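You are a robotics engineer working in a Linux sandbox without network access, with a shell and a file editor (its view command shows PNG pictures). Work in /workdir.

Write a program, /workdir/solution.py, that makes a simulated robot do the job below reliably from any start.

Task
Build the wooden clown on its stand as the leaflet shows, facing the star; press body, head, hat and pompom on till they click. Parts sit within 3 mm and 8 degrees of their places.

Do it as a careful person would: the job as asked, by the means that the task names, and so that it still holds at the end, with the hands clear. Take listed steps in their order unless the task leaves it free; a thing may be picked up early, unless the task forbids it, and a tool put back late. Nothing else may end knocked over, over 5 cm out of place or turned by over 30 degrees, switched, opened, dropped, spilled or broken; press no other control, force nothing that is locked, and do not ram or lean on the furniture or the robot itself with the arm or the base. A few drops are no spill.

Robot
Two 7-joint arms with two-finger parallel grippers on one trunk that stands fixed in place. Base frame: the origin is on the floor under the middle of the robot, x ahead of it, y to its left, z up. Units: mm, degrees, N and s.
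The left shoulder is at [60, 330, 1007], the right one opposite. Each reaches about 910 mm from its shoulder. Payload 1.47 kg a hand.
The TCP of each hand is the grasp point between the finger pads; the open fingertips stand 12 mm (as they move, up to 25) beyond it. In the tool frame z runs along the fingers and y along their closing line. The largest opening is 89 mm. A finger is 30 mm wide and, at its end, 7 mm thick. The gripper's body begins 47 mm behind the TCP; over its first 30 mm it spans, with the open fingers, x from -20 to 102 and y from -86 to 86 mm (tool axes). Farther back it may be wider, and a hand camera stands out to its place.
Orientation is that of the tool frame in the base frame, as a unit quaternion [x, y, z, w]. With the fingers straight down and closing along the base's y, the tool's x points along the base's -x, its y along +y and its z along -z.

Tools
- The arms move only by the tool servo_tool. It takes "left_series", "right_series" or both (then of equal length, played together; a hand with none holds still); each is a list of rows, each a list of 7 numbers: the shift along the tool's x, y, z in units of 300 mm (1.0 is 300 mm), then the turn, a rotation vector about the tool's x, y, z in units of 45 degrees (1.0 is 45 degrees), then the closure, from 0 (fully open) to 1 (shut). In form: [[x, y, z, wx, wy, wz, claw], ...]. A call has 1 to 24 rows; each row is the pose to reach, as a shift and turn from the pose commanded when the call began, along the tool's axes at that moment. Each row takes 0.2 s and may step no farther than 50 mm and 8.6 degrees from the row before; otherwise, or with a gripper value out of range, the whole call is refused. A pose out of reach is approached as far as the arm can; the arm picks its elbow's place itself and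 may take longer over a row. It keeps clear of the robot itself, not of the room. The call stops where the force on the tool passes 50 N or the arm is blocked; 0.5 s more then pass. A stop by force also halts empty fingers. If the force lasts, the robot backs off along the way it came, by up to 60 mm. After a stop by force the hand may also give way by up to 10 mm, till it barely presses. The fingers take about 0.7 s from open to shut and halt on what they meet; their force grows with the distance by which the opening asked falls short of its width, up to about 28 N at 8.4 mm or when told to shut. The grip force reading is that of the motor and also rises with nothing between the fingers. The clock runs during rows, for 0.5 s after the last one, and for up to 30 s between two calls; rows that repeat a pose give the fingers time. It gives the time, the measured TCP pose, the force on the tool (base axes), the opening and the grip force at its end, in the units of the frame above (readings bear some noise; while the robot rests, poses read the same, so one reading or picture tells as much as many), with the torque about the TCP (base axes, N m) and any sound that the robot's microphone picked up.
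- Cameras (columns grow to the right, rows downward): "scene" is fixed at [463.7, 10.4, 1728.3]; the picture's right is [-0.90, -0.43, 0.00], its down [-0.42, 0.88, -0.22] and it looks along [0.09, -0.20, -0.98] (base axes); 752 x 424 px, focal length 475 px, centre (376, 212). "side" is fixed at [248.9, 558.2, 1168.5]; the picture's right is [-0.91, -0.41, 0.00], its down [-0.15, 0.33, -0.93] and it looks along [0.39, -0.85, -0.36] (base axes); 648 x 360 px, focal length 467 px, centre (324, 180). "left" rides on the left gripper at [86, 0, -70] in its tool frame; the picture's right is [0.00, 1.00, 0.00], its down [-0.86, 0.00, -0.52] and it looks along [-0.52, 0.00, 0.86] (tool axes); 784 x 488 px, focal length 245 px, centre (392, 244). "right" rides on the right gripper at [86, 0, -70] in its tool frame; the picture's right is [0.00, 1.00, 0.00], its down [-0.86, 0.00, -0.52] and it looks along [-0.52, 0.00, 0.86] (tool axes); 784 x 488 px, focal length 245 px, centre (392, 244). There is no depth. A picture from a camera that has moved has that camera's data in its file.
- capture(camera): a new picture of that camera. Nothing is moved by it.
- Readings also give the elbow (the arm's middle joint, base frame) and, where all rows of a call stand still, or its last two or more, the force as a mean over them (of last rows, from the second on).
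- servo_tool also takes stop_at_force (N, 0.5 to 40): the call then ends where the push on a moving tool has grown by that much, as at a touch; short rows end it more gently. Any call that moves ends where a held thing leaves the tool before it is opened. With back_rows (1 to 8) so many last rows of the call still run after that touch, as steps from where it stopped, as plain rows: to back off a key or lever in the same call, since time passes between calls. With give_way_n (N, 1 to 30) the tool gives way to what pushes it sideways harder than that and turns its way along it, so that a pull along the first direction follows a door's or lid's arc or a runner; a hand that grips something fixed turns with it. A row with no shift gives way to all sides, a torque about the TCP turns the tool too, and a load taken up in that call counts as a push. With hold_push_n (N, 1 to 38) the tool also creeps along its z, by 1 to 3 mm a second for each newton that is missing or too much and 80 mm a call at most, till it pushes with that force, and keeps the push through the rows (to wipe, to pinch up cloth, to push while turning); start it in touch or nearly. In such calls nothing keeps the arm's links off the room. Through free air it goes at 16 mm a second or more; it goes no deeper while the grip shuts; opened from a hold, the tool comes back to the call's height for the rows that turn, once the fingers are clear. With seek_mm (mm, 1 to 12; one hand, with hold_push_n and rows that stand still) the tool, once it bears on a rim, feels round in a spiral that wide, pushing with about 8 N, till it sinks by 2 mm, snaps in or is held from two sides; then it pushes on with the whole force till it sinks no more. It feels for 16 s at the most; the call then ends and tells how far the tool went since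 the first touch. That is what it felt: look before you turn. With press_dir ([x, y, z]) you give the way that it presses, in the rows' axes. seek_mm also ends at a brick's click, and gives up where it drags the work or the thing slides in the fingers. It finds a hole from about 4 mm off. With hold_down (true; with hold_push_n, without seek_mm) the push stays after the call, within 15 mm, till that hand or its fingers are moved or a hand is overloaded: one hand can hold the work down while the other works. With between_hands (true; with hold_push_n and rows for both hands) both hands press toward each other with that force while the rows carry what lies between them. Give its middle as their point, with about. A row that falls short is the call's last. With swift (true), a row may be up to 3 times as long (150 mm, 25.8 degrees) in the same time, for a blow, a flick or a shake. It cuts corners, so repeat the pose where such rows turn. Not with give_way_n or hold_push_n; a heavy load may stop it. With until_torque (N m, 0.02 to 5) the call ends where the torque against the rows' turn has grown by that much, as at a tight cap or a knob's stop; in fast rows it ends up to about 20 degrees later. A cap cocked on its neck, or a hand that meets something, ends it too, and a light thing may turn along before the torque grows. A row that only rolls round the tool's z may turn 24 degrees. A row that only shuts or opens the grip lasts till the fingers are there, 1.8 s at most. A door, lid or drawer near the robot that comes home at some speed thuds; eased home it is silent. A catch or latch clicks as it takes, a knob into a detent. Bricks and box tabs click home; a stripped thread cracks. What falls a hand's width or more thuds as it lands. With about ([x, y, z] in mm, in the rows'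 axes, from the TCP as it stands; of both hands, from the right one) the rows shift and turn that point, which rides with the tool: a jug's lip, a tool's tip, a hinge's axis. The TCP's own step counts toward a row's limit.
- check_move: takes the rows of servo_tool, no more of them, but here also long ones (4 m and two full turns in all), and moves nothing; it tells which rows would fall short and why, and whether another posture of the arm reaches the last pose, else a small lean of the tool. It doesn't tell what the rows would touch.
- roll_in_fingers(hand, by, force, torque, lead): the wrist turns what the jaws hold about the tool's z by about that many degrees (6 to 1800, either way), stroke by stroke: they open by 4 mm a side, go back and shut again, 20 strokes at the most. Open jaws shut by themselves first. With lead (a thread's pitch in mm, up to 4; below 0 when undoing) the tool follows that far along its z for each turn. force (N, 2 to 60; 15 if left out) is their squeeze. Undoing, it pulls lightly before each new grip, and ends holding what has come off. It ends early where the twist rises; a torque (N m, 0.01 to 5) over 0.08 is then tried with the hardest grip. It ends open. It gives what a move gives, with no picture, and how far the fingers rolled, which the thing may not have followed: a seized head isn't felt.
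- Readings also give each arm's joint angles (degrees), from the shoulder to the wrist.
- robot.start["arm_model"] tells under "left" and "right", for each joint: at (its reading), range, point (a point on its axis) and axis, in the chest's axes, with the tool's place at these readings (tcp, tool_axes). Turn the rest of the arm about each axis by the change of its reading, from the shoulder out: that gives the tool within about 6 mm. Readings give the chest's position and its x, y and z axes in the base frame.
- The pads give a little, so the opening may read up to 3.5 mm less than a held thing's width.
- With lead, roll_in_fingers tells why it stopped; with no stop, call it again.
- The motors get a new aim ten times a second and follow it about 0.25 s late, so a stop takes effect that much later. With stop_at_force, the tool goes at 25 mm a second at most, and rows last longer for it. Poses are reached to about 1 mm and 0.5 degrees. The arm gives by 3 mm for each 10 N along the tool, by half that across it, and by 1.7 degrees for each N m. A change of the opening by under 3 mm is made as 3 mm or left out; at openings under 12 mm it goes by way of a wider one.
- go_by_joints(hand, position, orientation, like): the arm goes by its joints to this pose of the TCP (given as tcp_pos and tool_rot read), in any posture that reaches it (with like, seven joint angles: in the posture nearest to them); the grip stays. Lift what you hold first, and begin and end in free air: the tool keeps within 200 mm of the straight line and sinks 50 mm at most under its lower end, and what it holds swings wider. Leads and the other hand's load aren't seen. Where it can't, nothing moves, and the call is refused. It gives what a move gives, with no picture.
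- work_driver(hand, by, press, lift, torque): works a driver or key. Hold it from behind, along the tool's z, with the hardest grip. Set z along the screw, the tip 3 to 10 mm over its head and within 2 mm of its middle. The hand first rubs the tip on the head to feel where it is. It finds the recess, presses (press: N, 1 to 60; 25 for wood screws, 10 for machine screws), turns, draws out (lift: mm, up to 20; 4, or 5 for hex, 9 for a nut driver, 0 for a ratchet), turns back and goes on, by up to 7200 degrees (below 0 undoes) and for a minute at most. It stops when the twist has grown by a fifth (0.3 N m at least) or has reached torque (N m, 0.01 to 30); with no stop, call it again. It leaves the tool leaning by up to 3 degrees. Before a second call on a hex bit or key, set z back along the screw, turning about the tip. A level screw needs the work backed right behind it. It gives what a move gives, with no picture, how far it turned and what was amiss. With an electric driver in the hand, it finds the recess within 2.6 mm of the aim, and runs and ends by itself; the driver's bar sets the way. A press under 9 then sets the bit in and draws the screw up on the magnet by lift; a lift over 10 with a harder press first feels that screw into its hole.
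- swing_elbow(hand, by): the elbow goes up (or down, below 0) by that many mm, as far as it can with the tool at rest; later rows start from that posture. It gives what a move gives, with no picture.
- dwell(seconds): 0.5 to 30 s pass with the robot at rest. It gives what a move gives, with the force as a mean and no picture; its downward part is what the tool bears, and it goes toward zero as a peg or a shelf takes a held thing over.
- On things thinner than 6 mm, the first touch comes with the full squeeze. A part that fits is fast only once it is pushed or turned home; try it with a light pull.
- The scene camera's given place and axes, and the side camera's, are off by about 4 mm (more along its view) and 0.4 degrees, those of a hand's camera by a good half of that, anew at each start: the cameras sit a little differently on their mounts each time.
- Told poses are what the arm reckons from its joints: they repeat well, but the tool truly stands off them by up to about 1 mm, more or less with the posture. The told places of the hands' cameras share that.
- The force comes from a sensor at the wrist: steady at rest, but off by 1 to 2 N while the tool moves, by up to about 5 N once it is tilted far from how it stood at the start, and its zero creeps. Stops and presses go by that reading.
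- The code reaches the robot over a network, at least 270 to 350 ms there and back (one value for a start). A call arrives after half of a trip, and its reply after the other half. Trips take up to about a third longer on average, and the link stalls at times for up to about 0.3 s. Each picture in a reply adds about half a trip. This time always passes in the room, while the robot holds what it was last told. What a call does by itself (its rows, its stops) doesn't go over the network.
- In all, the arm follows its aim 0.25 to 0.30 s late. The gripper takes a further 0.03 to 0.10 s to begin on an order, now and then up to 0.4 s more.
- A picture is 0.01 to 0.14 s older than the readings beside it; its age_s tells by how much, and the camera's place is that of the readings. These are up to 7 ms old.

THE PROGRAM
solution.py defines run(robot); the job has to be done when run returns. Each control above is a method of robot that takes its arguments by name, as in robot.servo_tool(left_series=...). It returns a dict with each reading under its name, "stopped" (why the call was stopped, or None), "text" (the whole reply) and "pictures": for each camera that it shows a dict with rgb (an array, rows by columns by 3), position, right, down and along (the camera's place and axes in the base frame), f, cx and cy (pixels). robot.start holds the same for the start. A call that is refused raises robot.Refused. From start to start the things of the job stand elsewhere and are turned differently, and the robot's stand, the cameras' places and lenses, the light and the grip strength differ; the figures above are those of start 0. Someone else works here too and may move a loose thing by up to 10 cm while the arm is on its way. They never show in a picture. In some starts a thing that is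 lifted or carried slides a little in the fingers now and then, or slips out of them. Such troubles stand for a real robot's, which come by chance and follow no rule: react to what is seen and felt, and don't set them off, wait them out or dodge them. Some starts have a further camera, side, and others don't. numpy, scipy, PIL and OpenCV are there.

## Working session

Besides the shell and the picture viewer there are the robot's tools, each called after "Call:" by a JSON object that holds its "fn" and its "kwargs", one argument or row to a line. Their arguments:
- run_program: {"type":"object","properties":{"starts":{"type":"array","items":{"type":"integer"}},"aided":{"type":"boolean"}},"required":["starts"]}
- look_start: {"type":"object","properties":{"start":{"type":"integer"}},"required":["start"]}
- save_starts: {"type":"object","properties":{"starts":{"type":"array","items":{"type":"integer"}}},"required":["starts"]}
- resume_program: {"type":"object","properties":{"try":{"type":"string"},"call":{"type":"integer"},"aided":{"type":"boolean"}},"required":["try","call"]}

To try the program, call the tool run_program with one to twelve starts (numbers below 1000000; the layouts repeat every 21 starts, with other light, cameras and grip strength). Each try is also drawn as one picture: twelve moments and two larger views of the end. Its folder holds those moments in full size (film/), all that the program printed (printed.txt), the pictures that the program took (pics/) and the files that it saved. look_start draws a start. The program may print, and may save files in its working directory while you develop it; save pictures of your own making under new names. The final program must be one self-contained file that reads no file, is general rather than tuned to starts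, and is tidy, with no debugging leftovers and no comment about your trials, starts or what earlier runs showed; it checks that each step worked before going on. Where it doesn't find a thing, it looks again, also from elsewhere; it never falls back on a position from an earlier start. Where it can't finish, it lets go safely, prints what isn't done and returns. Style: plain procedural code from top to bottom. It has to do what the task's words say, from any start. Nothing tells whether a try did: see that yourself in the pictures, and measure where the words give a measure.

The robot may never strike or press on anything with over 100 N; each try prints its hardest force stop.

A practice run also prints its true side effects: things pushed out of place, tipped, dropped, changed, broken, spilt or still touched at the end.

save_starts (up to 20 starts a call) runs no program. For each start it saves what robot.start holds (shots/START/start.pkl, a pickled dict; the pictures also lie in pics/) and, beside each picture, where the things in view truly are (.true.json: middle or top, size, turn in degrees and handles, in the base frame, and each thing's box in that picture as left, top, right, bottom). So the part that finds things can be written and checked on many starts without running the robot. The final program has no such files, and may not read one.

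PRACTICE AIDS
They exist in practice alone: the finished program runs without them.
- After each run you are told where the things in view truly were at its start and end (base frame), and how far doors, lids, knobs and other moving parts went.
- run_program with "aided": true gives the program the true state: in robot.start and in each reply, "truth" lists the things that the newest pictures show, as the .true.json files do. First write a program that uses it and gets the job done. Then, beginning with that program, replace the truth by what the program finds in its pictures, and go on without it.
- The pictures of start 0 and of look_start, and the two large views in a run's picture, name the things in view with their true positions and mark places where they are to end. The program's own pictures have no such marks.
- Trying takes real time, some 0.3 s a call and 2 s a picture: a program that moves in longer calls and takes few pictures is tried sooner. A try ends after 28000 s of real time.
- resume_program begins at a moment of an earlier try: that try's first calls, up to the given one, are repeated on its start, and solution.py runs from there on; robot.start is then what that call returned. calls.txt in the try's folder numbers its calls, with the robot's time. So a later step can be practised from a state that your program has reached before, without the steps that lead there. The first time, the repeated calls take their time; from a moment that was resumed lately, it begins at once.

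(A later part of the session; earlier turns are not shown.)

View /tmp/a.png

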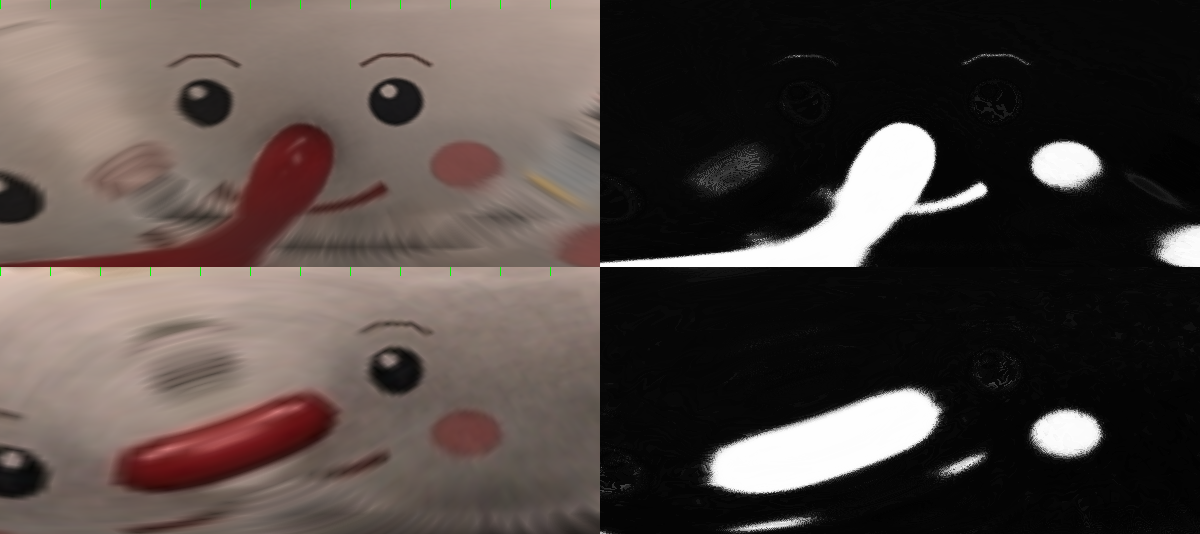

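```bash
cd /workdir && wc -l src/*.py && cat src/a_head.py src/a_log.py
```

```text
   106 src/a_head.py
    28 src/a_log.py
    54 src/b_shapes.py
    41 src/b_shapes2.py
    86 src/b_shapes3.py
   300 src/c_vision.py
   196 src/c_vision2.py
   355 src/d_arms.py
   168 src/e_survey.py
   287 src/f_plan.py
   587 src/g_hands.py
    93 src/h_job.py
  2301 total
"""Builds the wooden clown on its stand.

The hand cameras survey the table and calibrate themselves, and a model of every part is fitted
to the pictures.  Each part is then picked up, passed to the other hand or set down again where
the first grip does not suit its place, lined up over its peg while the free hand watches,
lowered by feel, pressed home if it clicks, and checked.

Units are mm, degrees and N.  A pose is a 4 x 4 matrix in the base frame.
"""
import cv2
import numpy as np
from scipy import ndimage
from scipy.spatial import ConvexHull
from scipy.spatial.transform import Rotation

HANDS = ('right', 'left')
OTHER = {'right': 'left', 'left': 'right'}
FULL_OPENING = 88.9
UP = np.array([0.0, 0.0, 1.0])
RNG = np.random.default_rng(0)

STEPS = dict(      # the leaflet: each part's seats on the stand (x, y, z, turn), how far its peg goes in, and whose it is
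    shoe=dict(seats=((-15, 0, 14, 0), (15, 0, 14, 0)), entry=60, carrier='stand'),
    frill=dict(seats=((-15, 0, 27, 0), (15, 0, 27, 0)), entry=47, carrier='stand'),
    bead=dict(seats=((-15, 0, 35, 0), (15, 0, 35, 0)), entry=39, carrier='stand'),
    body=dict(seats=((0, 0, 59, 0),), entry=15, carrier='stand'),
    arm=dict(seats=((-19, 0, 98.5, 180), (19, 0, 98.5, 0)), entry=9.5, carrier='body'),
    ruff=dict(seats=((0, 0, 112, 0),), entry=23, carrier='body'),
    head=dict(seats=((0, 0, 120, 0),), entry=15, carrier='body'),
    hair=dict(seats=((0, 0, 160, 0),), entry=20, carrier='head'),
    hat=dict(seats=((0, 0, 168, 0),), entry=12, carrier='head'),
    pompom=dict(seats=((0, 0, 194, 0),), entry=7, carrier='hat'),
    balloon=dict(seats=((42, 28, 2, 0),), entry=12, carrier='stand'))
CLICKING = dict(body=(52.8, 8), head=(39.9, 5.8), hat=(25.9, 5), pompom=(16, 0))   # top face and width of the peg on it
LOOSE = ('shoe', 'frill', 'bead', 'ruff', 'hair', 'balloon')
ROUND = ('frill', 'bead', 'ruff', 'hair', 'hat', 'pompom', 'balloon')
TWO_SIDED = ('frill', 'bead', 'ruff', 'hair')

LINK = {}      # the robot, and how many clicks it has heard
ARMS = {}      # for each hand: its kinematic chain, its readings, its camera and what it holds
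ROOM = {}      # table, wall, leaflet and clutter, as surveyed
THINGS = []    # the stand, the rack and the parts, as last seen


# ---------------------------------------------------------------- poses

def frame(position=(0, 0, 0), rotation=np.eye(3)):
    """A pose, or an array of poses, from positions and rotation matrices."""
    position, rotation = np.asarray(position, float), np.asarray(rotation, float)
    pose = np.zeros(np.broadcast_shapes(position.shape[:-1], rotation.shape[:-2]) + (4, 4))
    pose[..., :3, :3], pose[..., :3, 3], pose[..., 3, 3] = rotation, position, 1
    return pose


def turn(axes, *angles):
    """Rotation matrices for successive turns about the moving axes, as in turn('ZY', 90, 45)."""
    angles = np.stack(np.broadcast_arrays(*angles), -1)
    matrices = Rotation.from_euler(axes, angles.reshape(-1, len(axes)), degrees=True).as_matrix()
    return matrices.reshape(angles.shape[:-1] + (3, 3))


def from_vector(vector):
    return Rotation.from_rotvec(vector, degrees=True).as_matrix()


def to_vector(rotation):
    return Rotation.from_matrix(rotation).as_rotvec(degrees=True)


def invert(pose):
    back = np.swapaxes(pose[..., :3, :3], -1, -2)
    return frame(-(back @ pose[..., :3, 3:])[..., 0], back)


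def apply(pose, points):
    """Points (n x 3) carried by a pose, or by each of several poses."""
    return points @ np.swapaxes(pose[..., :3, :3], -1, -2) + pose[..., None, :3, 3]


def shifted(pose, shift):
    return frame(pose[..., :3, 3] + shift, pose[..., :3, :3])


def backed(tools, distance):
    return shifted(tools, -distance * tools[..., :3, 2])


def length(vectors):
    return np.sqrt((np.asarray(vectors) ** 2).sum(-1))


def unit(vectors):
    return vectors / (length(vectors)[..., None] + 1e-12)


def angle_between(a, b):
    return np.degrees(np.arccos(np.clip((unit(a) * unit(b)).sum(-1), -1, 1)))


def heading(vector):
    return np.degrees(np.arctan2(vector[..., 1], vector[..., 0]))


def aim(azimuth, tilt, roll=0.0):
    """Tool axes with the fingers tilted from straight down towards an azimuth; camera uppermost at no roll."""
    return turn('ZY', azimuth, -np.asarray(tilt)) @ np.diag([1.0, -1.0, -1.0]) @ turn('Z', roll)
import json, time, pickle  # DEV
from PIL import Image  # DEV
np.set_printoptions(precision=1, suppress=True, linewidth=220)  # DEV
DEV = dict(count=0, tag='', t0=time.time())  # DEV
def log(*words): print('[%.0f|%.0f]' % (LINK.get('time', 0), time.process_time()), *words, flush=True, file=DEV.get('out') or DEV.setdefault('out', open('log.txt', 'w')))  # DEV
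def remarks(reply): return ' | '.join(l for l in reply['text'].split('\n') if not l.startswith(('left_', 'right_', 'chest', 'time', 'truth')))[:400]  # DEV
def keep(picture, shot):  # DEV
    DEV['count'] += 1  # DEV
    picture['name'] = name = 'p%03d' % DEV['count']  # DEV
    DEV['truth'] = shot.get('truth')  # DEV
    Image.fromarray(picture['raw']).save(name + '.png', compress_level=1)  # DEV
    state = dict(hand=picture['hand'], told=picture['told'], pose=picture['pose'], f=picture['f'], centre=picture['centre'], truth=shot.get('truth'), tag=DEV['tag'], time=LINK['time'],  # DEV
                 arms={h: {k: ARMS[h].get(k) for k in ('pose', 'opening', 'joints', 'mount', 'table', 'grip')} for h in HANDS},  # DEV
                 things=[{k: v for k, v in t.items() if k in ('kind', 'pose', 'seat', 'lost', 'fallen', 'inspected', 'clicked', 'score', 'fault', 'misses')} for t in THINGS], room={k: v for k, v in ROOM.items() if k != 'clutter'}, loads={h: next((i for i, t in enumerate(THINGS) if t is ARMS[h]['load']), None) for h in HANDS})  # DEV
    pickle.dump(state, open(name + '.pkl', 'wb'))  # DEV
    log('picture', name, picture['hand'], DEV['tag'])  # DEV
KIND = {'doll stand': 'stand', 'clown shoe': 'shoe', 'ankle frill': 'frill', 'striped leg bead': 'bead', 'clown body': 'body', 'clown arm': 'arm', 'neck ruff': 'ruff', 'clown head': 'head', 'yarn hair ring': 'hair', 'clown hat': 'hat', 'pompom': 'pompom', 'wooden balloon': 'balloon'}  # DEV
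def true_of(thing):  # DEV
    here = apply(thing['pose'], MODELS[thing['kind']]['box'][None])[0]  # DEV
    return min([t for t in DEV.get('truth') or [] if KIND.get(t['name']) == thing['kind']], key=lambda t: length(here - t['centre']), default=None), here  # DEV
def truth_error(thing):  # DEV
    t, here = true_of(thing)  # DEV
    if t is None: return ''  # DEV
    return '<err %s tilt %.0f/%.0f yaw %.0f>' % (here - t['centre'], angle_between(thing['pose'][:3, 2], UP), t['tilt'], 0 if thing['kind'] in ROUND else (heading(thing['pose'][:3, 0]) - t['yaw'] + 180) % 360 - 180)  # DEV
def true_seat(thing):  # DEV
    t, s = true_of(thing)[0], true_of(the('stand'))[0]  # DEV
    if t is None or s is None: return ''  # DEV
    return '%s size %s tilt %s yaw %.0f' % ((np.array(t['centre']) - np.r_[s['centre'][:2], 740]) @ turn('Z', s['yaw']), t['size'], t['tilt'], (t['yaw'] - s['yaw'] + 180) % 360 - 180)  # DEV
```

```bash
cd /workdir && cat src/b_shapes*.py src/c_vision.py
```

```text
# ---------------------------------------------------------------- shapes

TABLE, WHITE, DARK, RED, BLUE, YELLOW, WOOD, GREEN = range(8)
HOLE = ()
MODELS = {}
CORES = dict(frill=[(12.9, 0), (12.9, 8)], ruff=[(26.5, 0), (26.5, 8)], hair=[(22, 0), (22, 8)],
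             pompom=[(6.5, 0), (8.5, 3), (8.5, 11), (3, 16)])     # what is firm in the pleated and the fuzzy parts


def solid(colours, corners, weight=1.0, rough=0.25):
    """A convex piece of a model.  Its outline, true to about rough mm, counts in a fit with some weight."""
    corners = np.asarray(corners, float)
    hull = ConvexHull(corners)
    middle = (corners.min(0) + corners.max(0)) / 2
    return dict(colours=colours, corners=corners, weight=weight, rough=rough, faces=corners[hull.simplices],
                normals=hull.equations[:, :3], planes=np.unique(hull.equations.round(5), axis=0),
                middle=middle, radius=length(corners - middle).max())


def lathe(colours, rings, at=(0, 0, 0), axis='z', weight=1.0, rough=0.25, depth=1.0, boxy=2.0):
    """A turned piece from (radius, height) rings; depth and boxy flatten and square its section."""
    count = 32 if colours and WOOD not in colours else 16
    angles = np.arange(count) * 2 * np.pi / count
    section = np.stack([np.cos(angles), np.sin(angles)], 1)
    section = np.sign(section) * np.abs(section) ** (2 / boxy) * [1, depth]
    corners = np.concatenate([np.c_[section * r, np.full(count, z)] for r, z in rings])
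    order = {'z': [0, 1, 2], 'x': [2, 0, 1], 'y': [1, 2, 0]}[axis]
    return solid(colours, corners[:, order] + at, weight, rough)


def ball(colours, radius, at, stretch=1.0, **looks):
    angles = np.radians(np.linspace(-80, 80, 7))
    return lathe(colours, [(radius * np.cos(a), stretch * radius * np.sin(a)) for a in angles], at, **looks)


def peg(radius, low, high, at=(0, 0, 0)):
    """A wooden pin with a chamfered end at high."""
    chamfer = np.sign(high - low)
    return lathe((WOOD,), [(radius, low), (radius, high - chamfer), (radius - 1, high)], at, weight=2.0)


def hole(radius, at, weight=2.0):
    return lathe(HOLE, [(radius, -0.15), (radius, 0.15)], at, weight=weight)


def block(colours, low, high, weight=1.0):
    """A piece between two rectangles, each given as (x0, x1, y0, y1, z)."""
    return solid(colours, [(x, y, s[4]) for s in (low, high) for x in s[:2] for y in s[2:4]], weight)


def bands(rings, cuts):
    """Blue and yellow stripes that meet at some of the rings."""
    return [lathe(((BLUE,), (YELLOW,))[i % 2], rings[low:high + 1], weight=0.7)
            for i, (low, high) in enumerate(zip(cuts, cuts[1:]))]
def part_pieces():
    """Every part has its origin where it is seated, z up and its front towards -y."""
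    return dict(
        stand=[block((DARK,), (-55.7, 55.7, -41.7, 41.7, 0), (-55.7, 55.7, -41.7, 41.7, 13.8), 0.5),
               peg(3, 13.8, 73.1, (-15, 0, 0)), peg(3, 13.8, 73.1, (15, 0, 0)),
               lathe((YELLOW,), [(5.5, 13.8), (5.5, 14.1)], (0, -32.7, 0), rough=1.2),
               hole(2.7, (41.9, 28.1, 13.8), 0.5)],
        rack=[block((WOOD,), (-95, 95, -21.8, 21.8, 0), (-95, 95, -21.8, 21.8, 16))],
        shoe=[lathe((RED,), [(9.8, 0), (10.3, 3), (10.4, 9), (9.2, 12.3)]),
              lathe((RED,), [(9.2, 0), (11.1, 2.4), (11.7, 5.1), (11.1, 7.8), (9.1, 10.3), (6.2, 12.1), (2.5, 13.1)],
                    (0, -18.8, 0)),
              lathe((RED,), [(3, -2.9), (6.4, -1.8), (9.2, 0)], (0, -18.8, 0), rough=0.5),
              block((RED,), (-9.3, 9.3, -19, 0, 0.9), (-9.3, 9.3, -19, 0, 8.1)),
              hole(3.5, (0, 0, 12.3)), hole(3.5, (0, 0, 0))],
        frill=[lathe((WHITE, BLUE), [(4, 0), (13.2, 1.3), (13.2, 6.7), (4, 8)], rough=1.0),
               hole(3.2, (0, 0, 8), 4.0), hole(3.2, (0, 0, 0), 4.0)],
        bead=bands([(8.9, 0), (11.1, 3.2), (12.3, 6.8), (12.8, 10.1), (12.8, 13.7), (12.3, 17),
                    (11.1, 20.6), (8.9, 23.8)], range(8)) + [hole(3.6, (0, 0, z)) for z in (0, 23.8)],
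        body=[lathe((BLUE,), [(23.4, 0), (27.7, 3), (29.1, 10), (29.3, 18), (28.5, 29), (25.8, 39), (24.6, 39.9)],
                    depth=0.64, boxy=2.6),
              lathe((BLUE,), [(8.4, 39.9), (8.4, 52.8)]), peg(4, 52.8, 74.9)]
        + [ball((YELLOW,), 3.6, (0, y, z), rough=0.7) for y, z in ((-19.5, 11), (-19, 22), (-17.5, 33))]
        + [hole(3.4, (x, 0, 0)) for x in (-15, 15)] + [hole(3.1, (x, 0, 39.9)) for x in (-19, 19)],
        arm=[ball((YELLOW,), 7.8, (0, 0, 8)),
             lathe((YELLOW,), [(5.3, 5), (6.4, 12), (7.2, 20), (5.9, 30.1)], (0, 0, 8), 'x'),
             lathe((WHITE,), [(6.7, 30.1), (6.7, 32.8)], (0, 0, 8), 'x', rough=0.45),
             ball((WHITE,), 5.4, (39, 0, 8), 1.3, axis='x'), ball((WHITE,), 2.1, (37.1, 0, 14.5)),
             peg(3, 1, -9.1)],
        ruff=[lathe((WHITE, BLUE), [(4, 0), (26.5, 1.2), (26.5, 6.8), (4, 8)], rough=1.0),
              hole(4.3, (0, 0, 8), 4.0), hole(4.3, (0, 0, 0), 4.0)],
        head=[lathe((WHITE,), [(12.3, 0), (16.1, 3), (19.9, 7.5), (22.4, 13), (23.3, 18), (23.3, 22), (22.5, 26),
                               (20.5, 31), (16.9, 36), (11.8, 39.9)]),
              ball((RED,), 4.4, (0, -24.4, 16.8), weight=2.0), peg(2.9, 39.9, 58.7), hole(4.5, (0, 0, 0))],
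        hair=[lathe((RED,), [(23.1, 0), (26.3, 2), (26.7, 5), (26.1, 7.5), (4, 7.9)], rough=1.2),
              hole(3.4, (0, 0, 8), 5.0), hole(3.4, (0, 0, 0), 5.0)],
        hat=bands([(14.5, 0), (14.6, 3), (14.5, 7.6), (12.2, 12.4), (10.2, 16.7), (7.8, 21.4), (5.6, 25.9)],
                  (0, 2, 3, 4, 5, 6)) + [peg(2.5, 25.9, 32.3), hole(3.1, (0, 0, 0))],
        pompom=[lathe((WHITE, DARK), [(6, 0), (8.5, 3), (9.2, 7.5), (8.5, 12), (6.2, 15), (2, 17.2)], rough=0.6),
                hole(2.5, (0, 0, 0))],
        balloon=[lathe((GREEN,), [(3, 81.5), (7.4, 86), (11.5, 93), (13.4, 100), (12.4, 107), (8.6, 112.5), (3, 115)]),
                 peg(2.4, 81.5, 0)])
def surface(pieces, spacing):
    """Points over the outside of some pieces, with their normals and the index of their piece."""
    rng = np.random.default_rng(0)
    found = []
    for index, piece in enumerate(pieces):
        faces = piece['faces']
        areas = length(np.cross(faces[:, 1] - faces[:, 0], faces[:, 2] - faces[:, 0])) / 2
        count = int(np.ceil(areas.sum() / spacing ** 2))
        face = np.searchsorted(np.cumsum(areas), (np.arange(count) + 0.5) / count * areas.sum())
        points = (rng.dirichlet([1, 1, 1], count)[:, :, None] * faces[face]).sum(1)
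        normals = piece['normals'][face]
        outside = distance_to(pieces[:index] + pieces[index + 1:], points + 0.1 * normals) > 0
        found.append((points[outside], normals[outside], np.full(outside.sum(), index)))
    return [np.concatenate(column) for column in zip(*found)]


def distance_to(pieces, points):
    """How far points (... x 3) are from the nearest piece, at least; below zero inside."""
    nearest = np.full(points.shape[:-1], np.inf, np.float32)
    flat = points.reshape(-1, 3).T.astype(np.float32)
    for piece in pieces:
        planes = piece['planes'].astype(np.float32)
        nearest = np.minimum(nearest, (planes[:, :3] @ flat + planes[:, 3:]).max(0).reshape(nearest.shape))
    return nearest


def thin_out(points, spacing):
    """The indices of one point in each cell of a grid."""
    cells = np.floor(points / spacing).astype(np.int64) @ [1, 1 << 20, 1 << 40]
    return np.unique(cells, return_index=True)[1]


def resting_turns(hull, centre):
    """Orientations in which a body with this hull and centre of mass comes to rest on a table."""
    rng = np.random.default_rng(0)
    downs = unit(rng.normal(size=(200, 3)))
    for spread in np.geomspace(0.1, 0.005, 30):
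        tries = unit(downs[:, None] + spread * rng.normal(size=(1, 12, 3)) * (np.arange(12) > 0)[:, None])
        downs = tries[np.arange(len(downs)), (tries @ (hull - centre).T).max(2).argmin(1)]
    return from_vector(unit(np.cross(downs, -UP)) * angle_between(downs, -UP)[:, None])


def build_models():
    for kind, pieces in part_pieces().items():
        points, normals, owner = surface(pieces, 0.8)
        core = [piece for piece in pieces if piece['colours'] and piece['rough'] < 0.5]
        core += [lathe((WHITE,), CORES[kind])] if kind in CORES else []
        corners, skin = np.concatenate([piece['corners'] for piece in core]), surface(core, 0.8)[0]
        middle, hull = skin.mean(0), corners[ConvexHull(corners).vertices]
        probes, weights = [], []
        for index, piece in enumerate(pieces):
            own = np.random.default_rng(0).permutation(np.flatnonzero(owner == index))
            if len(own):
                chosen = own[thin_out(points[own] / (len(own) ** 0.33 * 0.8) + 0.5 * normals[own], 1)]
                probes += list(chosen)
                weights += [len(own) ** 0.6 / len(chosen)] * len(chosen)
        MODELS[kind] = dict(pieces=pieces, middle=middle, radius=length(corners - middle).max(), hull=hull,
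                            core=core, points=skin[thin_out(skin, 2.2)], rests=resting_turns(hull, middle),
                            probes=points[probes], normals=normals[probes], weights=np.array(weights) / sum(weights),
                            colours=np.array([(*pieces[i]['colours'], DARK)[0] for i in owner[probes]]))
        MODELS[kind]['box'] = (corners.min(0) + corners.max(0)) / 2  # DEV


def fingertip(opening):
    """How far the fingertips stand beyond the TCP; they swing forward as they shut."""
    return np.sqrt(55 ** 2 - (np.asarray(opening) / 2 - 9) ** 2) - 30.04


def hand_pieces(opening):
    """The gripper in the tool frame: the pads first, then the rest of the fingers, body and camera."""
    opening = round(float(opening) * 2) / 2
    if ('hand', opening) not in MODELS:
        y, z = opening / 2, fingertip(opening)
        finger = [((-15.2, 15.2, y, y + 6.8, z), (-15.5, 15.5, y, y + 7.2, z - 38)),
                  ((-10, 10, y + 6, y + 13.5, z - 11), (-11, 11, y + 2, y + 17, z - 40)),
                  ((-13, 13, y + 1, y + 18, z - 38), (-13, 13, y + 6, y + 34, z - 62)),
                  ((-8, 8, y + 18, y + 42, z - 56), (-8, 8, 30, y + 36, -100)),
                  ((-13, 13, y + 4, y + 18, z - 48), (-13, 13, 12, 28, -76))]
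        pieces = [solid((DARK,), block(HOLE, *ends)['corners'] * [1, side, 1]) for ends in finger for side in (1, -1)]
        MODELS['hand', opening] = pieces + [
            block((WHITE,), (-19, 19, -42, 42, -47), (-38, 38, -52, 52, -110)),
            block((WHITE,), (-38, 38, -52, 52, -110), (-42, 42, -42, 42, -160)),
            block((DARK,), (-55, -25, -16, 16, -78), (-55, -25, -16, 16, -125)),
            block((DARK,), (72, 104, -16, 16, -62), (76, 116, -16, 16, -100)),
            block((DARK,), (76, 100, -7, 7, -88), (30, 52, -7, 7, -140))]
    return MODELS['hand', opening]
# ---------------------------------------------------------------- pictures and colours

CAMERA_MOUNT = frame((85.6, 0, -70.4), turn('YZ', -31, 90))
MOUNT_DOUBT = np.repeat([2.5, 0.2], 3)
PLACE_DOUBT = 0.3      # how far a hand may be off its told place, from one posture to the next
ARM_DOUBT = 0.8        # and how far the whole arm may be
FINGER_EDGES = np.array([[(-12, 44.45, 11), (12, 44.45, 11)], [(-14.2, 44.5, -20), (-14.2, 44.5, 8)],
                         [(14.7, 47.5, 11.3), (14.7, 50.5, 11.3)], [(16, 51.1, 9), (16, 51.45, -1)]])
OWN_BODY_ROW = 412     # below this row a hand camera sees its own gripper
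COLOUR_LINES = {       # ends of a line in (log red/green, log blue/green) relative to the table, and its width
    TABLE: ((0.0, 0.0), (0.015, -0.015), 0.035), WHITE: ((0.10, -0.05), (0.14, -0.09), 0.04),
    DARK: ((0.08, -0.02), (0.13, -0.07), 0.05), RED: ((0.65, -0.05), (2.4, 0.0), 0.18),
    BLUE: ((-0.22, 0.24), (-1.3, 0.6), 0.11), YELLOW: ((0.2, -0.8), (0.3, -1.9), 0.12),
    WOOD: ((0.25, -0.28), (0.42, -0.62), 0.07), GREEN: ((-0.5, -0.13), (-1.6, -0.25), 0.11)}


def build_colour_table():
    """For every balanced colour, in 64 steps a channel, how likely each colour class is."""
    levels = np.log((np.arange(64) * 4 + 2 + 6.0) / 134)
    red, green, blue = (axis.ravel() for axis in np.meshgrid(levels, levels, levels, indexing='ij'))
    chroma, light = np.stack([red - green, blue - green], 1), (red + green + blue) / 3
    grain = 0.022 * np.exp(-light)
    likely = np.zeros((len(light), len(COLOUR_LINES)))
    for colour, (start, end, width) in COLOUR_LINES.items():
        line = np.subtract(end, start)
        along = np.clip((chroma - start) @ line / (line @ line), 0, 1)
        off = length(chroma - start - along[:, None] * line) / np.hypot(width, grain)
        likely[:, colour] = (1 + off ** 2 / 6) ** -4
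    likely[:, TABLE] /= (1 + np.exp(-(light + 1.1) / 0.1)) * (1 + np.exp((light - 0.3) / 0.04))
    likely[:, WHITE] /= 1 + np.exp(-(light + 0.5) / 0.1)
    likely[:, DARK] /= 1 + np.exp((light + 0.25) / 0.06)
    MODELS['colours'] = (likely / (likely.sum(1, keepdims=True) + 0.003)).astype(np.float32)


def colour_index(rgb):
    steps = np.clip(rgb * 0.25, 0, 63).astype(np.int32)
    return (steps[..., 0] << 12) + (steps[..., 1] << 6) + steps[..., 2]


def project(picture, points):
    """Pixels and depths of points (... x 3) in the base frame."""
    local = (points - picture['pose'][:3, 3]) @ picture['pose'][:3, :3]
    depth = np.maximum(local[..., 2], 1.0)
    return local[..., :2] / depth[..., None] * picture['f'] + picture['centre'], depth


def rays(picture, pixels):
    """The directions of pixels, scaled to unit depth."""
    flat = (pixels - picture['centre']) / picture['f']
    return np.concatenate([flat, np.ones(flat.shape[:-1] + (1,))], -1) @ picture['pose'][:3, :3].T


def within(picture, pixels, border=1):
    size = np.array([picture['raw'].shape[1], OWN_BODY_ROW if picture['hand'] else picture['raw'].shape[0]])
    return ((pixels >= border) & (pixels < size - border)).all(-1)


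def index_at(picture, points):
    """The colours that a picture shows at these points, and whether it shows the points at all."""
    pixels, _ = project(picture, points)
    seen = within(picture, pixels)
    column, row = np.where(seen, pixels[..., 0], 0).astype(int), np.where(seen, pixels[..., 1], 0).astype(int)
    return picture['index'][row, column], seen & picture['clear'][row, column]


def table_colour(pictures):
    """The median colour of what lies low in front of the robot, which is mostly table."""
    x, y = np.meshgrid(np.arange(520, 820, 4.0), np.arange(-450, 200, 4.0))
    spots = np.stack([x.ravel(), y.ravel(), np.full(x.size, ROOM['top'])], 1)
    samples = []
    for picture in pictures:
        pixels = project(picture, spots)[0]
        pixels = pixels[within(picture, pixels)].astype(int)
        samples.append(cv2.blur(picture['raw'], (3, 3))[pixels[:, 1], pixels[:, 0]] + 1.0)
    samples = np.concatenate(samples)
    return np.median(samples / samples[:, 1:2], 0) * np.median(samples[:, 1])


def develop(picture, table):
    """Balances a picture on the table's colour, and marks the pixels that the hands leave clear."""
    picture['rgb'] = picture['raw'] * (128 / table).astype(np.float32)
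    picture['index'] = colour_index(cv2.GaussianBlur(picture['rgb'], (0, 0), 0.7))
    picture['clear'] = uncovered(picture, picture['hands'])


def uncovered(picture, bodies):
    """The pixels in which none of some bodies shows; bodies are (pieces, pose) pairs."""
    covered = np.zeros(picture['raw'].shape[:2], np.uint8)
    for pieces, pose in bodies:
        for piece in pieces:
            pixels, depth = project(picture, apply(pose, piece['corners']))
            if (depth > 5).all():
                cv2.fillConvexPoly(covered, cv2.convexHull(pixels.astype(np.int32)), 1)
    return cv2.dilate(covered, np.ones((3, 3))) == 0


# ---------------------------------------------------------------- fitting models to outlines

def first_hits(origin, directions, bodies):
    """For each ray the depth of the first piece met, and that piece."""
    depth, met = np.full(len(directions), np.inf), np.full(len(directions), None, object)
    axis = unit(unit(directions).mean(0))
    cone = np.arccos(np.clip((unit(directions) @ axis).min(), -1, 1))
    for pieces, pose in bodies:
        start, way = (origin - pose[:3, 3]) @ pose[:3, :3], directions @ pose[:3, :3]
        offsets = np.array([piece['middle'] for piece in pieces]) - start
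        ranges = length(offsets)
        spans = np.arcsin(np.minimum(1, np.array([piece['radius'] for piece in pieces]) / ranges))
        spans[spans > 1.57] = np.pi
        for i in np.flatnonzero(np.radians(angle_between(offsets, axis @ pose[:3, :3])) < cone + spans):
            near = np.flatnonzero(unit(way) @ offsets[i] >= np.cos(spans[i]) * ranges[i])
            planes = pieces[i]['planes']
            slope = way[near] @ planes[:, :3].T + 1e-12
            cross = -(planes[:, :3] @ start + planes[:, 3]) / slope
            enter = np.where(slope < 0, cross, -np.inf).max(1)
            hit = (enter < np.where(slope > 0, cross, np.inf).min(1)) & (enter > 5) & (enter < depth[near])
            depth[near[hit]], met[near[hit]] = enter[hit], pieces[i]
    return depth, met


def outline(picture, pieces, pose, others, spacing=2.0):
    """The visible stretches of a model's outline at which the colour changes."""
    rows = []
    for piece in pieces:
        pixels, depth = project(picture, apply(pose, piece['corners']))
        if depth.min() < 20 or not piece['weight']:
            continue
        ring = cv2.convexHull(pixels.astype(np.float32), returnPoints=False)[:, 0]
        following = np.roll(ring, -1)
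        sides = pixels[following] - pixels[ring]
        run = np.r_[0, np.cumsum(length(sides))]
        count = int(np.clip(run[-1] / spacing, 10, 90))
        marks = (np.arange(count) + 0.5) / count * run[-1]
        side = np.searchsorted(run, marks) - 1
        share = (marks - run[side]) / length(sides)[side]
        a, b = ring[side], following[side]
        share = share * depth[a] / (share * depth[a] + (1 - share) * depth[b])
        points = piece['corners'][a] + share[:, None] * (piece['corners'][b] - piece['corners'][a])
        rows.append((points, unit(sides[side])[:, ::-1] * [1, -1], np.full(count, piece, object),
                     np.c_[a, b, share],  # DEV
                     ))
    if not rows:
        return None
    points, normals, owner = (np.concatenate([row[i] for row in rows]) for i in range(3))
    pixels, depth = project(picture, apply(pose, points))
    probes = np.concatenate([pixels - 0.5 * normals, pixels + 1.2 * normals])
    reach, met = first_hits(picture['pose'][:3, 3], rays(picture, probes), [(pieces, pose)] + others)
    count = len(points)
    good = within(picture, pixels, 4)
    for i in np.flatnonzero(good):
        beyond = met[count + i]
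        hidden = reach[count + i] < depth[i] - 4
        alike = beyond is not None and set(beyond['colours']) & set(owner[i]['colours'])
        good[i] = met[i] is owner[i] and not hidden and not alike
    if good.sum() < 3:
        return None
    colours = np.zeros((good.sum(), len(COLOUR_LINES)), np.float32)
    for i, piece in enumerate(owner[good]):
        colours[i, list(piece['colours'])] = 1
    rough = np.array([piece['rough'] for piece in owner[good]])
    return dict(points=points[good], normals=normals[good], pixels=pixels[good], colours=colours, pose=pose,
                fuzzy=rough > 0.5, coarse=np.hypot(1, rough * picture['f'] / depth[good]),
                owner=owner[good], between=np.concatenate([row[3] for row in rows])[good],  # DEV
                weights=np.array([piece['weight'] for piece in owner[good]]))


def find_edges(picture, line, reach):
    """For each point of an outline: how many coarse pixels out the picture's edge lies, and how well it fits."""
    steps = np.arange(-reach - 3, reach + 3.1, 0.5)
    outward = line['normals'] * line['coarse'][:, None]
    profile = 0
    for side in (-0.8, 0, 0.8):
        spots = (line['pixels'] + side * outward[:, ::-1] * [1, -1] - 0.5)[:, None] + outward[:, None] * steps[:, None]
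        profile = profile + cv2.remap(picture['rgb'], spots.astype(np.float32), None, cv2.INTER_LINEAR,
                                      borderMode=cv2.BORDER_REPLICATE) / 3
    own = (MODELS['colours'][colour_index(profile)] * line['colours'][:, None]).sum(2)
    middle = np.arange(6, len(steps) - 6)
    drop = sum(own[:, middle - k] - own[:, middle + k] for k in (2, 3, 4, 5)) / 4
    drop[line['colours'].sum(1) == 0] = 0.7
    profile[line['fuzzy']] = 25 * own[line['fuzzy'], :, None]
    slope = length(profile[:, 4:] + profile[:, 3:-1] - profile[:, 1:-3] - profile[:, :-4]) / 3
    before, peak, after = (slope[:, middle - 2 + k] for k in (-1, 0, 1))
    fitness = (peak >= before) * (peak > after) * peak / (peak + 12) * (0.1 + np.clip(drop, 0, 0.9))
    best = (fitness * np.exp(-0.5 * (steps[middle] / reach) ** 2)).argmax(1)
    pick = np.arange(len(best)), best
    fraction = 0.5 * (before[pick] - after[pick]) / np.minimum(before[pick] - 2 * peak[pick] + after[pick], -1e-6)
    return steps[middle][best] + 0.5 * np.clip(fraction, -1, 1), fitness[pick]


def bodies_in(picture, things):
    return picture['hands'] + [(MODELS[thing['kind']]['pieces'], thing['pose']) for thing in things]


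def finger_outline(picture):
    """The straight edges that a camera sees of its own open fingers."""
    shares = np.linspace(0, 1, 10)[:, None]
    points = np.concatenate([start + shares * (end - start) for start, end in FINGER_EDGES])
    ways = np.repeat(unit(FINGER_EDGES[:, 1] - FINGER_EDGES[:, 0]), len(shares), 0)
    points, ways = np.r_[points, points * [1, -1, 1]], np.r_[ways, ways * [-1, 1, -1]]
    tool = picture['told'] @ invert(CAMERA_MOUNT)
    pixels = project(picture, apply(tool, points))[0]
    normals = unit(project(picture, apply(tool, points + ways))[0] - pixels)[:, ::-1] * [1, -1]
    return dict(points=points, normals=normals, pixels=pixels, weights=np.full(len(points), 0.5),
                colours=np.eye(len(COLOUR_LINES))[[DARK] * len(points)], pose=tool,
                fuzzy=np.zeros(len(points), bool), coarse=np.ones(len(points)))


def edge_slopes(picture, line):
    """An outline's points in the base frame, and how far each moves outward in the picture per mm."""
    points = apply(line['pose'], line['points'])
    flat = (line['pixels'] - picture['centre']) / picture['f']
    local = np.c_[line['normals'], -(line['normals'] * flat).sum(1)]
    scale = picture['f'] / project(picture, points)[1] / line['coarse']
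    return points, local @ picture['pose'][:3, :3].T * scale[:, None]


def fit(pictures, things, leeways, around=(), reaches=(6, 4, 3, 2, 2), anchor=None, calibrate=False):
    """Moves the things' poses until their outlines lie on the edges in the pictures.

    A leeway is (axes, shifts, turns): how far a thing may well be from where it is thought to be,
    along and about those axes.  Each picture may have been taken a little off its told place; the
    poses come out as the anchor hand reckons them.  When calibrating, the cameras' mounts are
    fitted too.  Each thing gets 'shown', how many points of its outline are in view, and
    'support', the share of them that was found.
    """
    first = [thing['pose'].copy() for thing in things]
    slip_at, mount_at = 6 * len(things), 6 * len(things) + 3 * len(pictures)
    size = mount_at + 12
    prior = np.zeros((size, size))
    for t, (axes, shifts, turns) in enumerate(leeways):
        prior[6 * t:, 6 * t:][:3, :3] = axes / np.square(shifts) @ axes.T
        prior[6 * t:, 6 * t:][3:6, 3:6] = axes / np.square(turns) @ axes.T
    shared = np.array([[a['hand'] == b['hand'] != anchor for a in pictures] for b in pictures]) * ARM_DOUBT ** 2
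    shared = shared + np.eye(len(pictures)) * PLACE_DOUBT ** 2
    prior[slip_at:mount_at, slip_at:mount_at] = np.kron(np.linalg.inv(shared), np.eye(3))
    prior[mount_at:, mount_at:] = np.diag(np.tile(MOUNT_DOUBT, 2) ** -2)
    slips = np.zeros((len(pictures), 3))
    for reach in reaches:
        blocks = []
        for p, picture in enumerate(pictures):
            picture['pose'] = picture['told'] @ ARMS[picture['hand']]['mount']
            for t, thing in list(enumerate(things)) + [(-1, None)] * calibrate:
                view = picture if thing is None else dict(picture, pose=shifted(picture['pose'], slips[p]))
                if thing is None:
                    line = finger_outline(view)
                else:
                    others = bodies_in(view, [other for other in [*things, *around] if other is not thing])
                    line = outline(view, MODELS[thing['kind']]['pieces'], thing['pose'], others)
                if line is None:
                    continue
                points, push = edge_slopes(view, line)
                slopes = np.zeros((len(points), size))
                if thing is not None:
                    slopes[:, 6 * t:][:, :6] = np.c_[push, np.radians(np.cross(points - centre_of(thing), push))]
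                    slopes[:, slip_at + 3 * p:][:, :3] = -push
                if calibrate:
                    axes, lever = view['pose'][:3, :3], points - view['pose'][:3, 3]
                    slopes[:, mount_at + 6 * HANDS.index(view['hand']):][:, :6] = -np.c_[
                        push @ axes, np.radians(np.cross(lever, push) @ axes)]
                blocks.append((slopes, *find_edges(view, line, reach), line['weights'], np.full(len(points), t)))
                if 'record' in DEV: DEV['record'].append((reach, view, thing, line, push, blocks[-1]))  # DEV
        if not blocks:
            for thing in things:
                thing.update(support=0.0, shown=0)
            return
        slopes, offset, fitness, weights, owner = (np.concatenate(column) for column in zip(*blocks))
        drift = [np.r_[centre_of(thing) - centre_of(dict(thing, pose=start)),
                       to_vector(thing['pose'][:3, :3] @ start[:3, :3].T)] for thing, start in zip(things, first)]
        mounts = [np.r_[ARMS[hand]['mount'][:3, 3], to_vector(ARMS[hand]['mount'][:3, :3])] for hand in HANDS]
        drift = np.concatenate(drift + [slips.ravel()] + mounts)
        step = np.zeros(size)
        for _ in range(4):
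            trust = weights * fitness / (1 + ((offset - slopes @ step) / (0.3 * reach)) ** 2)
            weighted = slopes.T * trust
            step = np.linalg.solve(weighted @ slopes + prior, weighted @ offset - prior @ drift)
        if 'record' in DEV: DEV['system'] = (weighted @ slopes + prior, prior @ drift, trust)  # DEV
        slips += step[slip_at:mount_at].reshape(-1, 3)
        for hand, change in zip(HANDS, step[mount_at:].reshape(2, 6) * calibrate):
            ARMS[hand]['mount'] = ARMS[hand]['mount'] @ frame(change[:3], from_vector(change[3:]))
        found = np.minimum(fitness / 0.3, 1) * (np.abs(offset - slopes @ step) < 1.3)
        spread = np.linalg.inv(weighted @ slopes + prior)  # DEV
        DEV['slips'], DEV['mount_spread'], DEV['rms'] = slips, np.sqrt(np.diag(spread))[mount_at:], np.sqrt((trust * (offset - slopes @ step) ** 2).sum() / trust.sum())  # DEV
        for t, thing in enumerate(things):
            thing['pose'] = nudged(thing['kind'], thing['pose'], step[6 * t:6 * t + 6])
            thing['shown'] = (owner == t).sum()
            thing['support'] = found[owner == t].sum() / (thing['shown'] + 5)
            thing['spread'] = np.sqrt(np.diag(spread)[6 * t:6 * t + 6])  # DEV
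    for picture in pictures:
        picture['pose'] = picture['told'] @ ARMS[picture['hand']]['mount']


def centre_of(thing):
    return apply(thing['pose'], MODELS[thing['kind']]['middle'][None])[..., 0, :]


def nudged(kind, poses, steps):
    """Poses shifted by steps[..., :3] and turned about the part's middle by steps[..., 3:]."""
    middle = MODELS[kind]['middle']
    rotation = from_vector(steps[..., 3:]) @ poses[..., :3, :3]
    return frame(poses[..., :3, :3] @ middle + poses[..., :3, 3] + steps[..., :3] - rotation @ middle, rotation)
```

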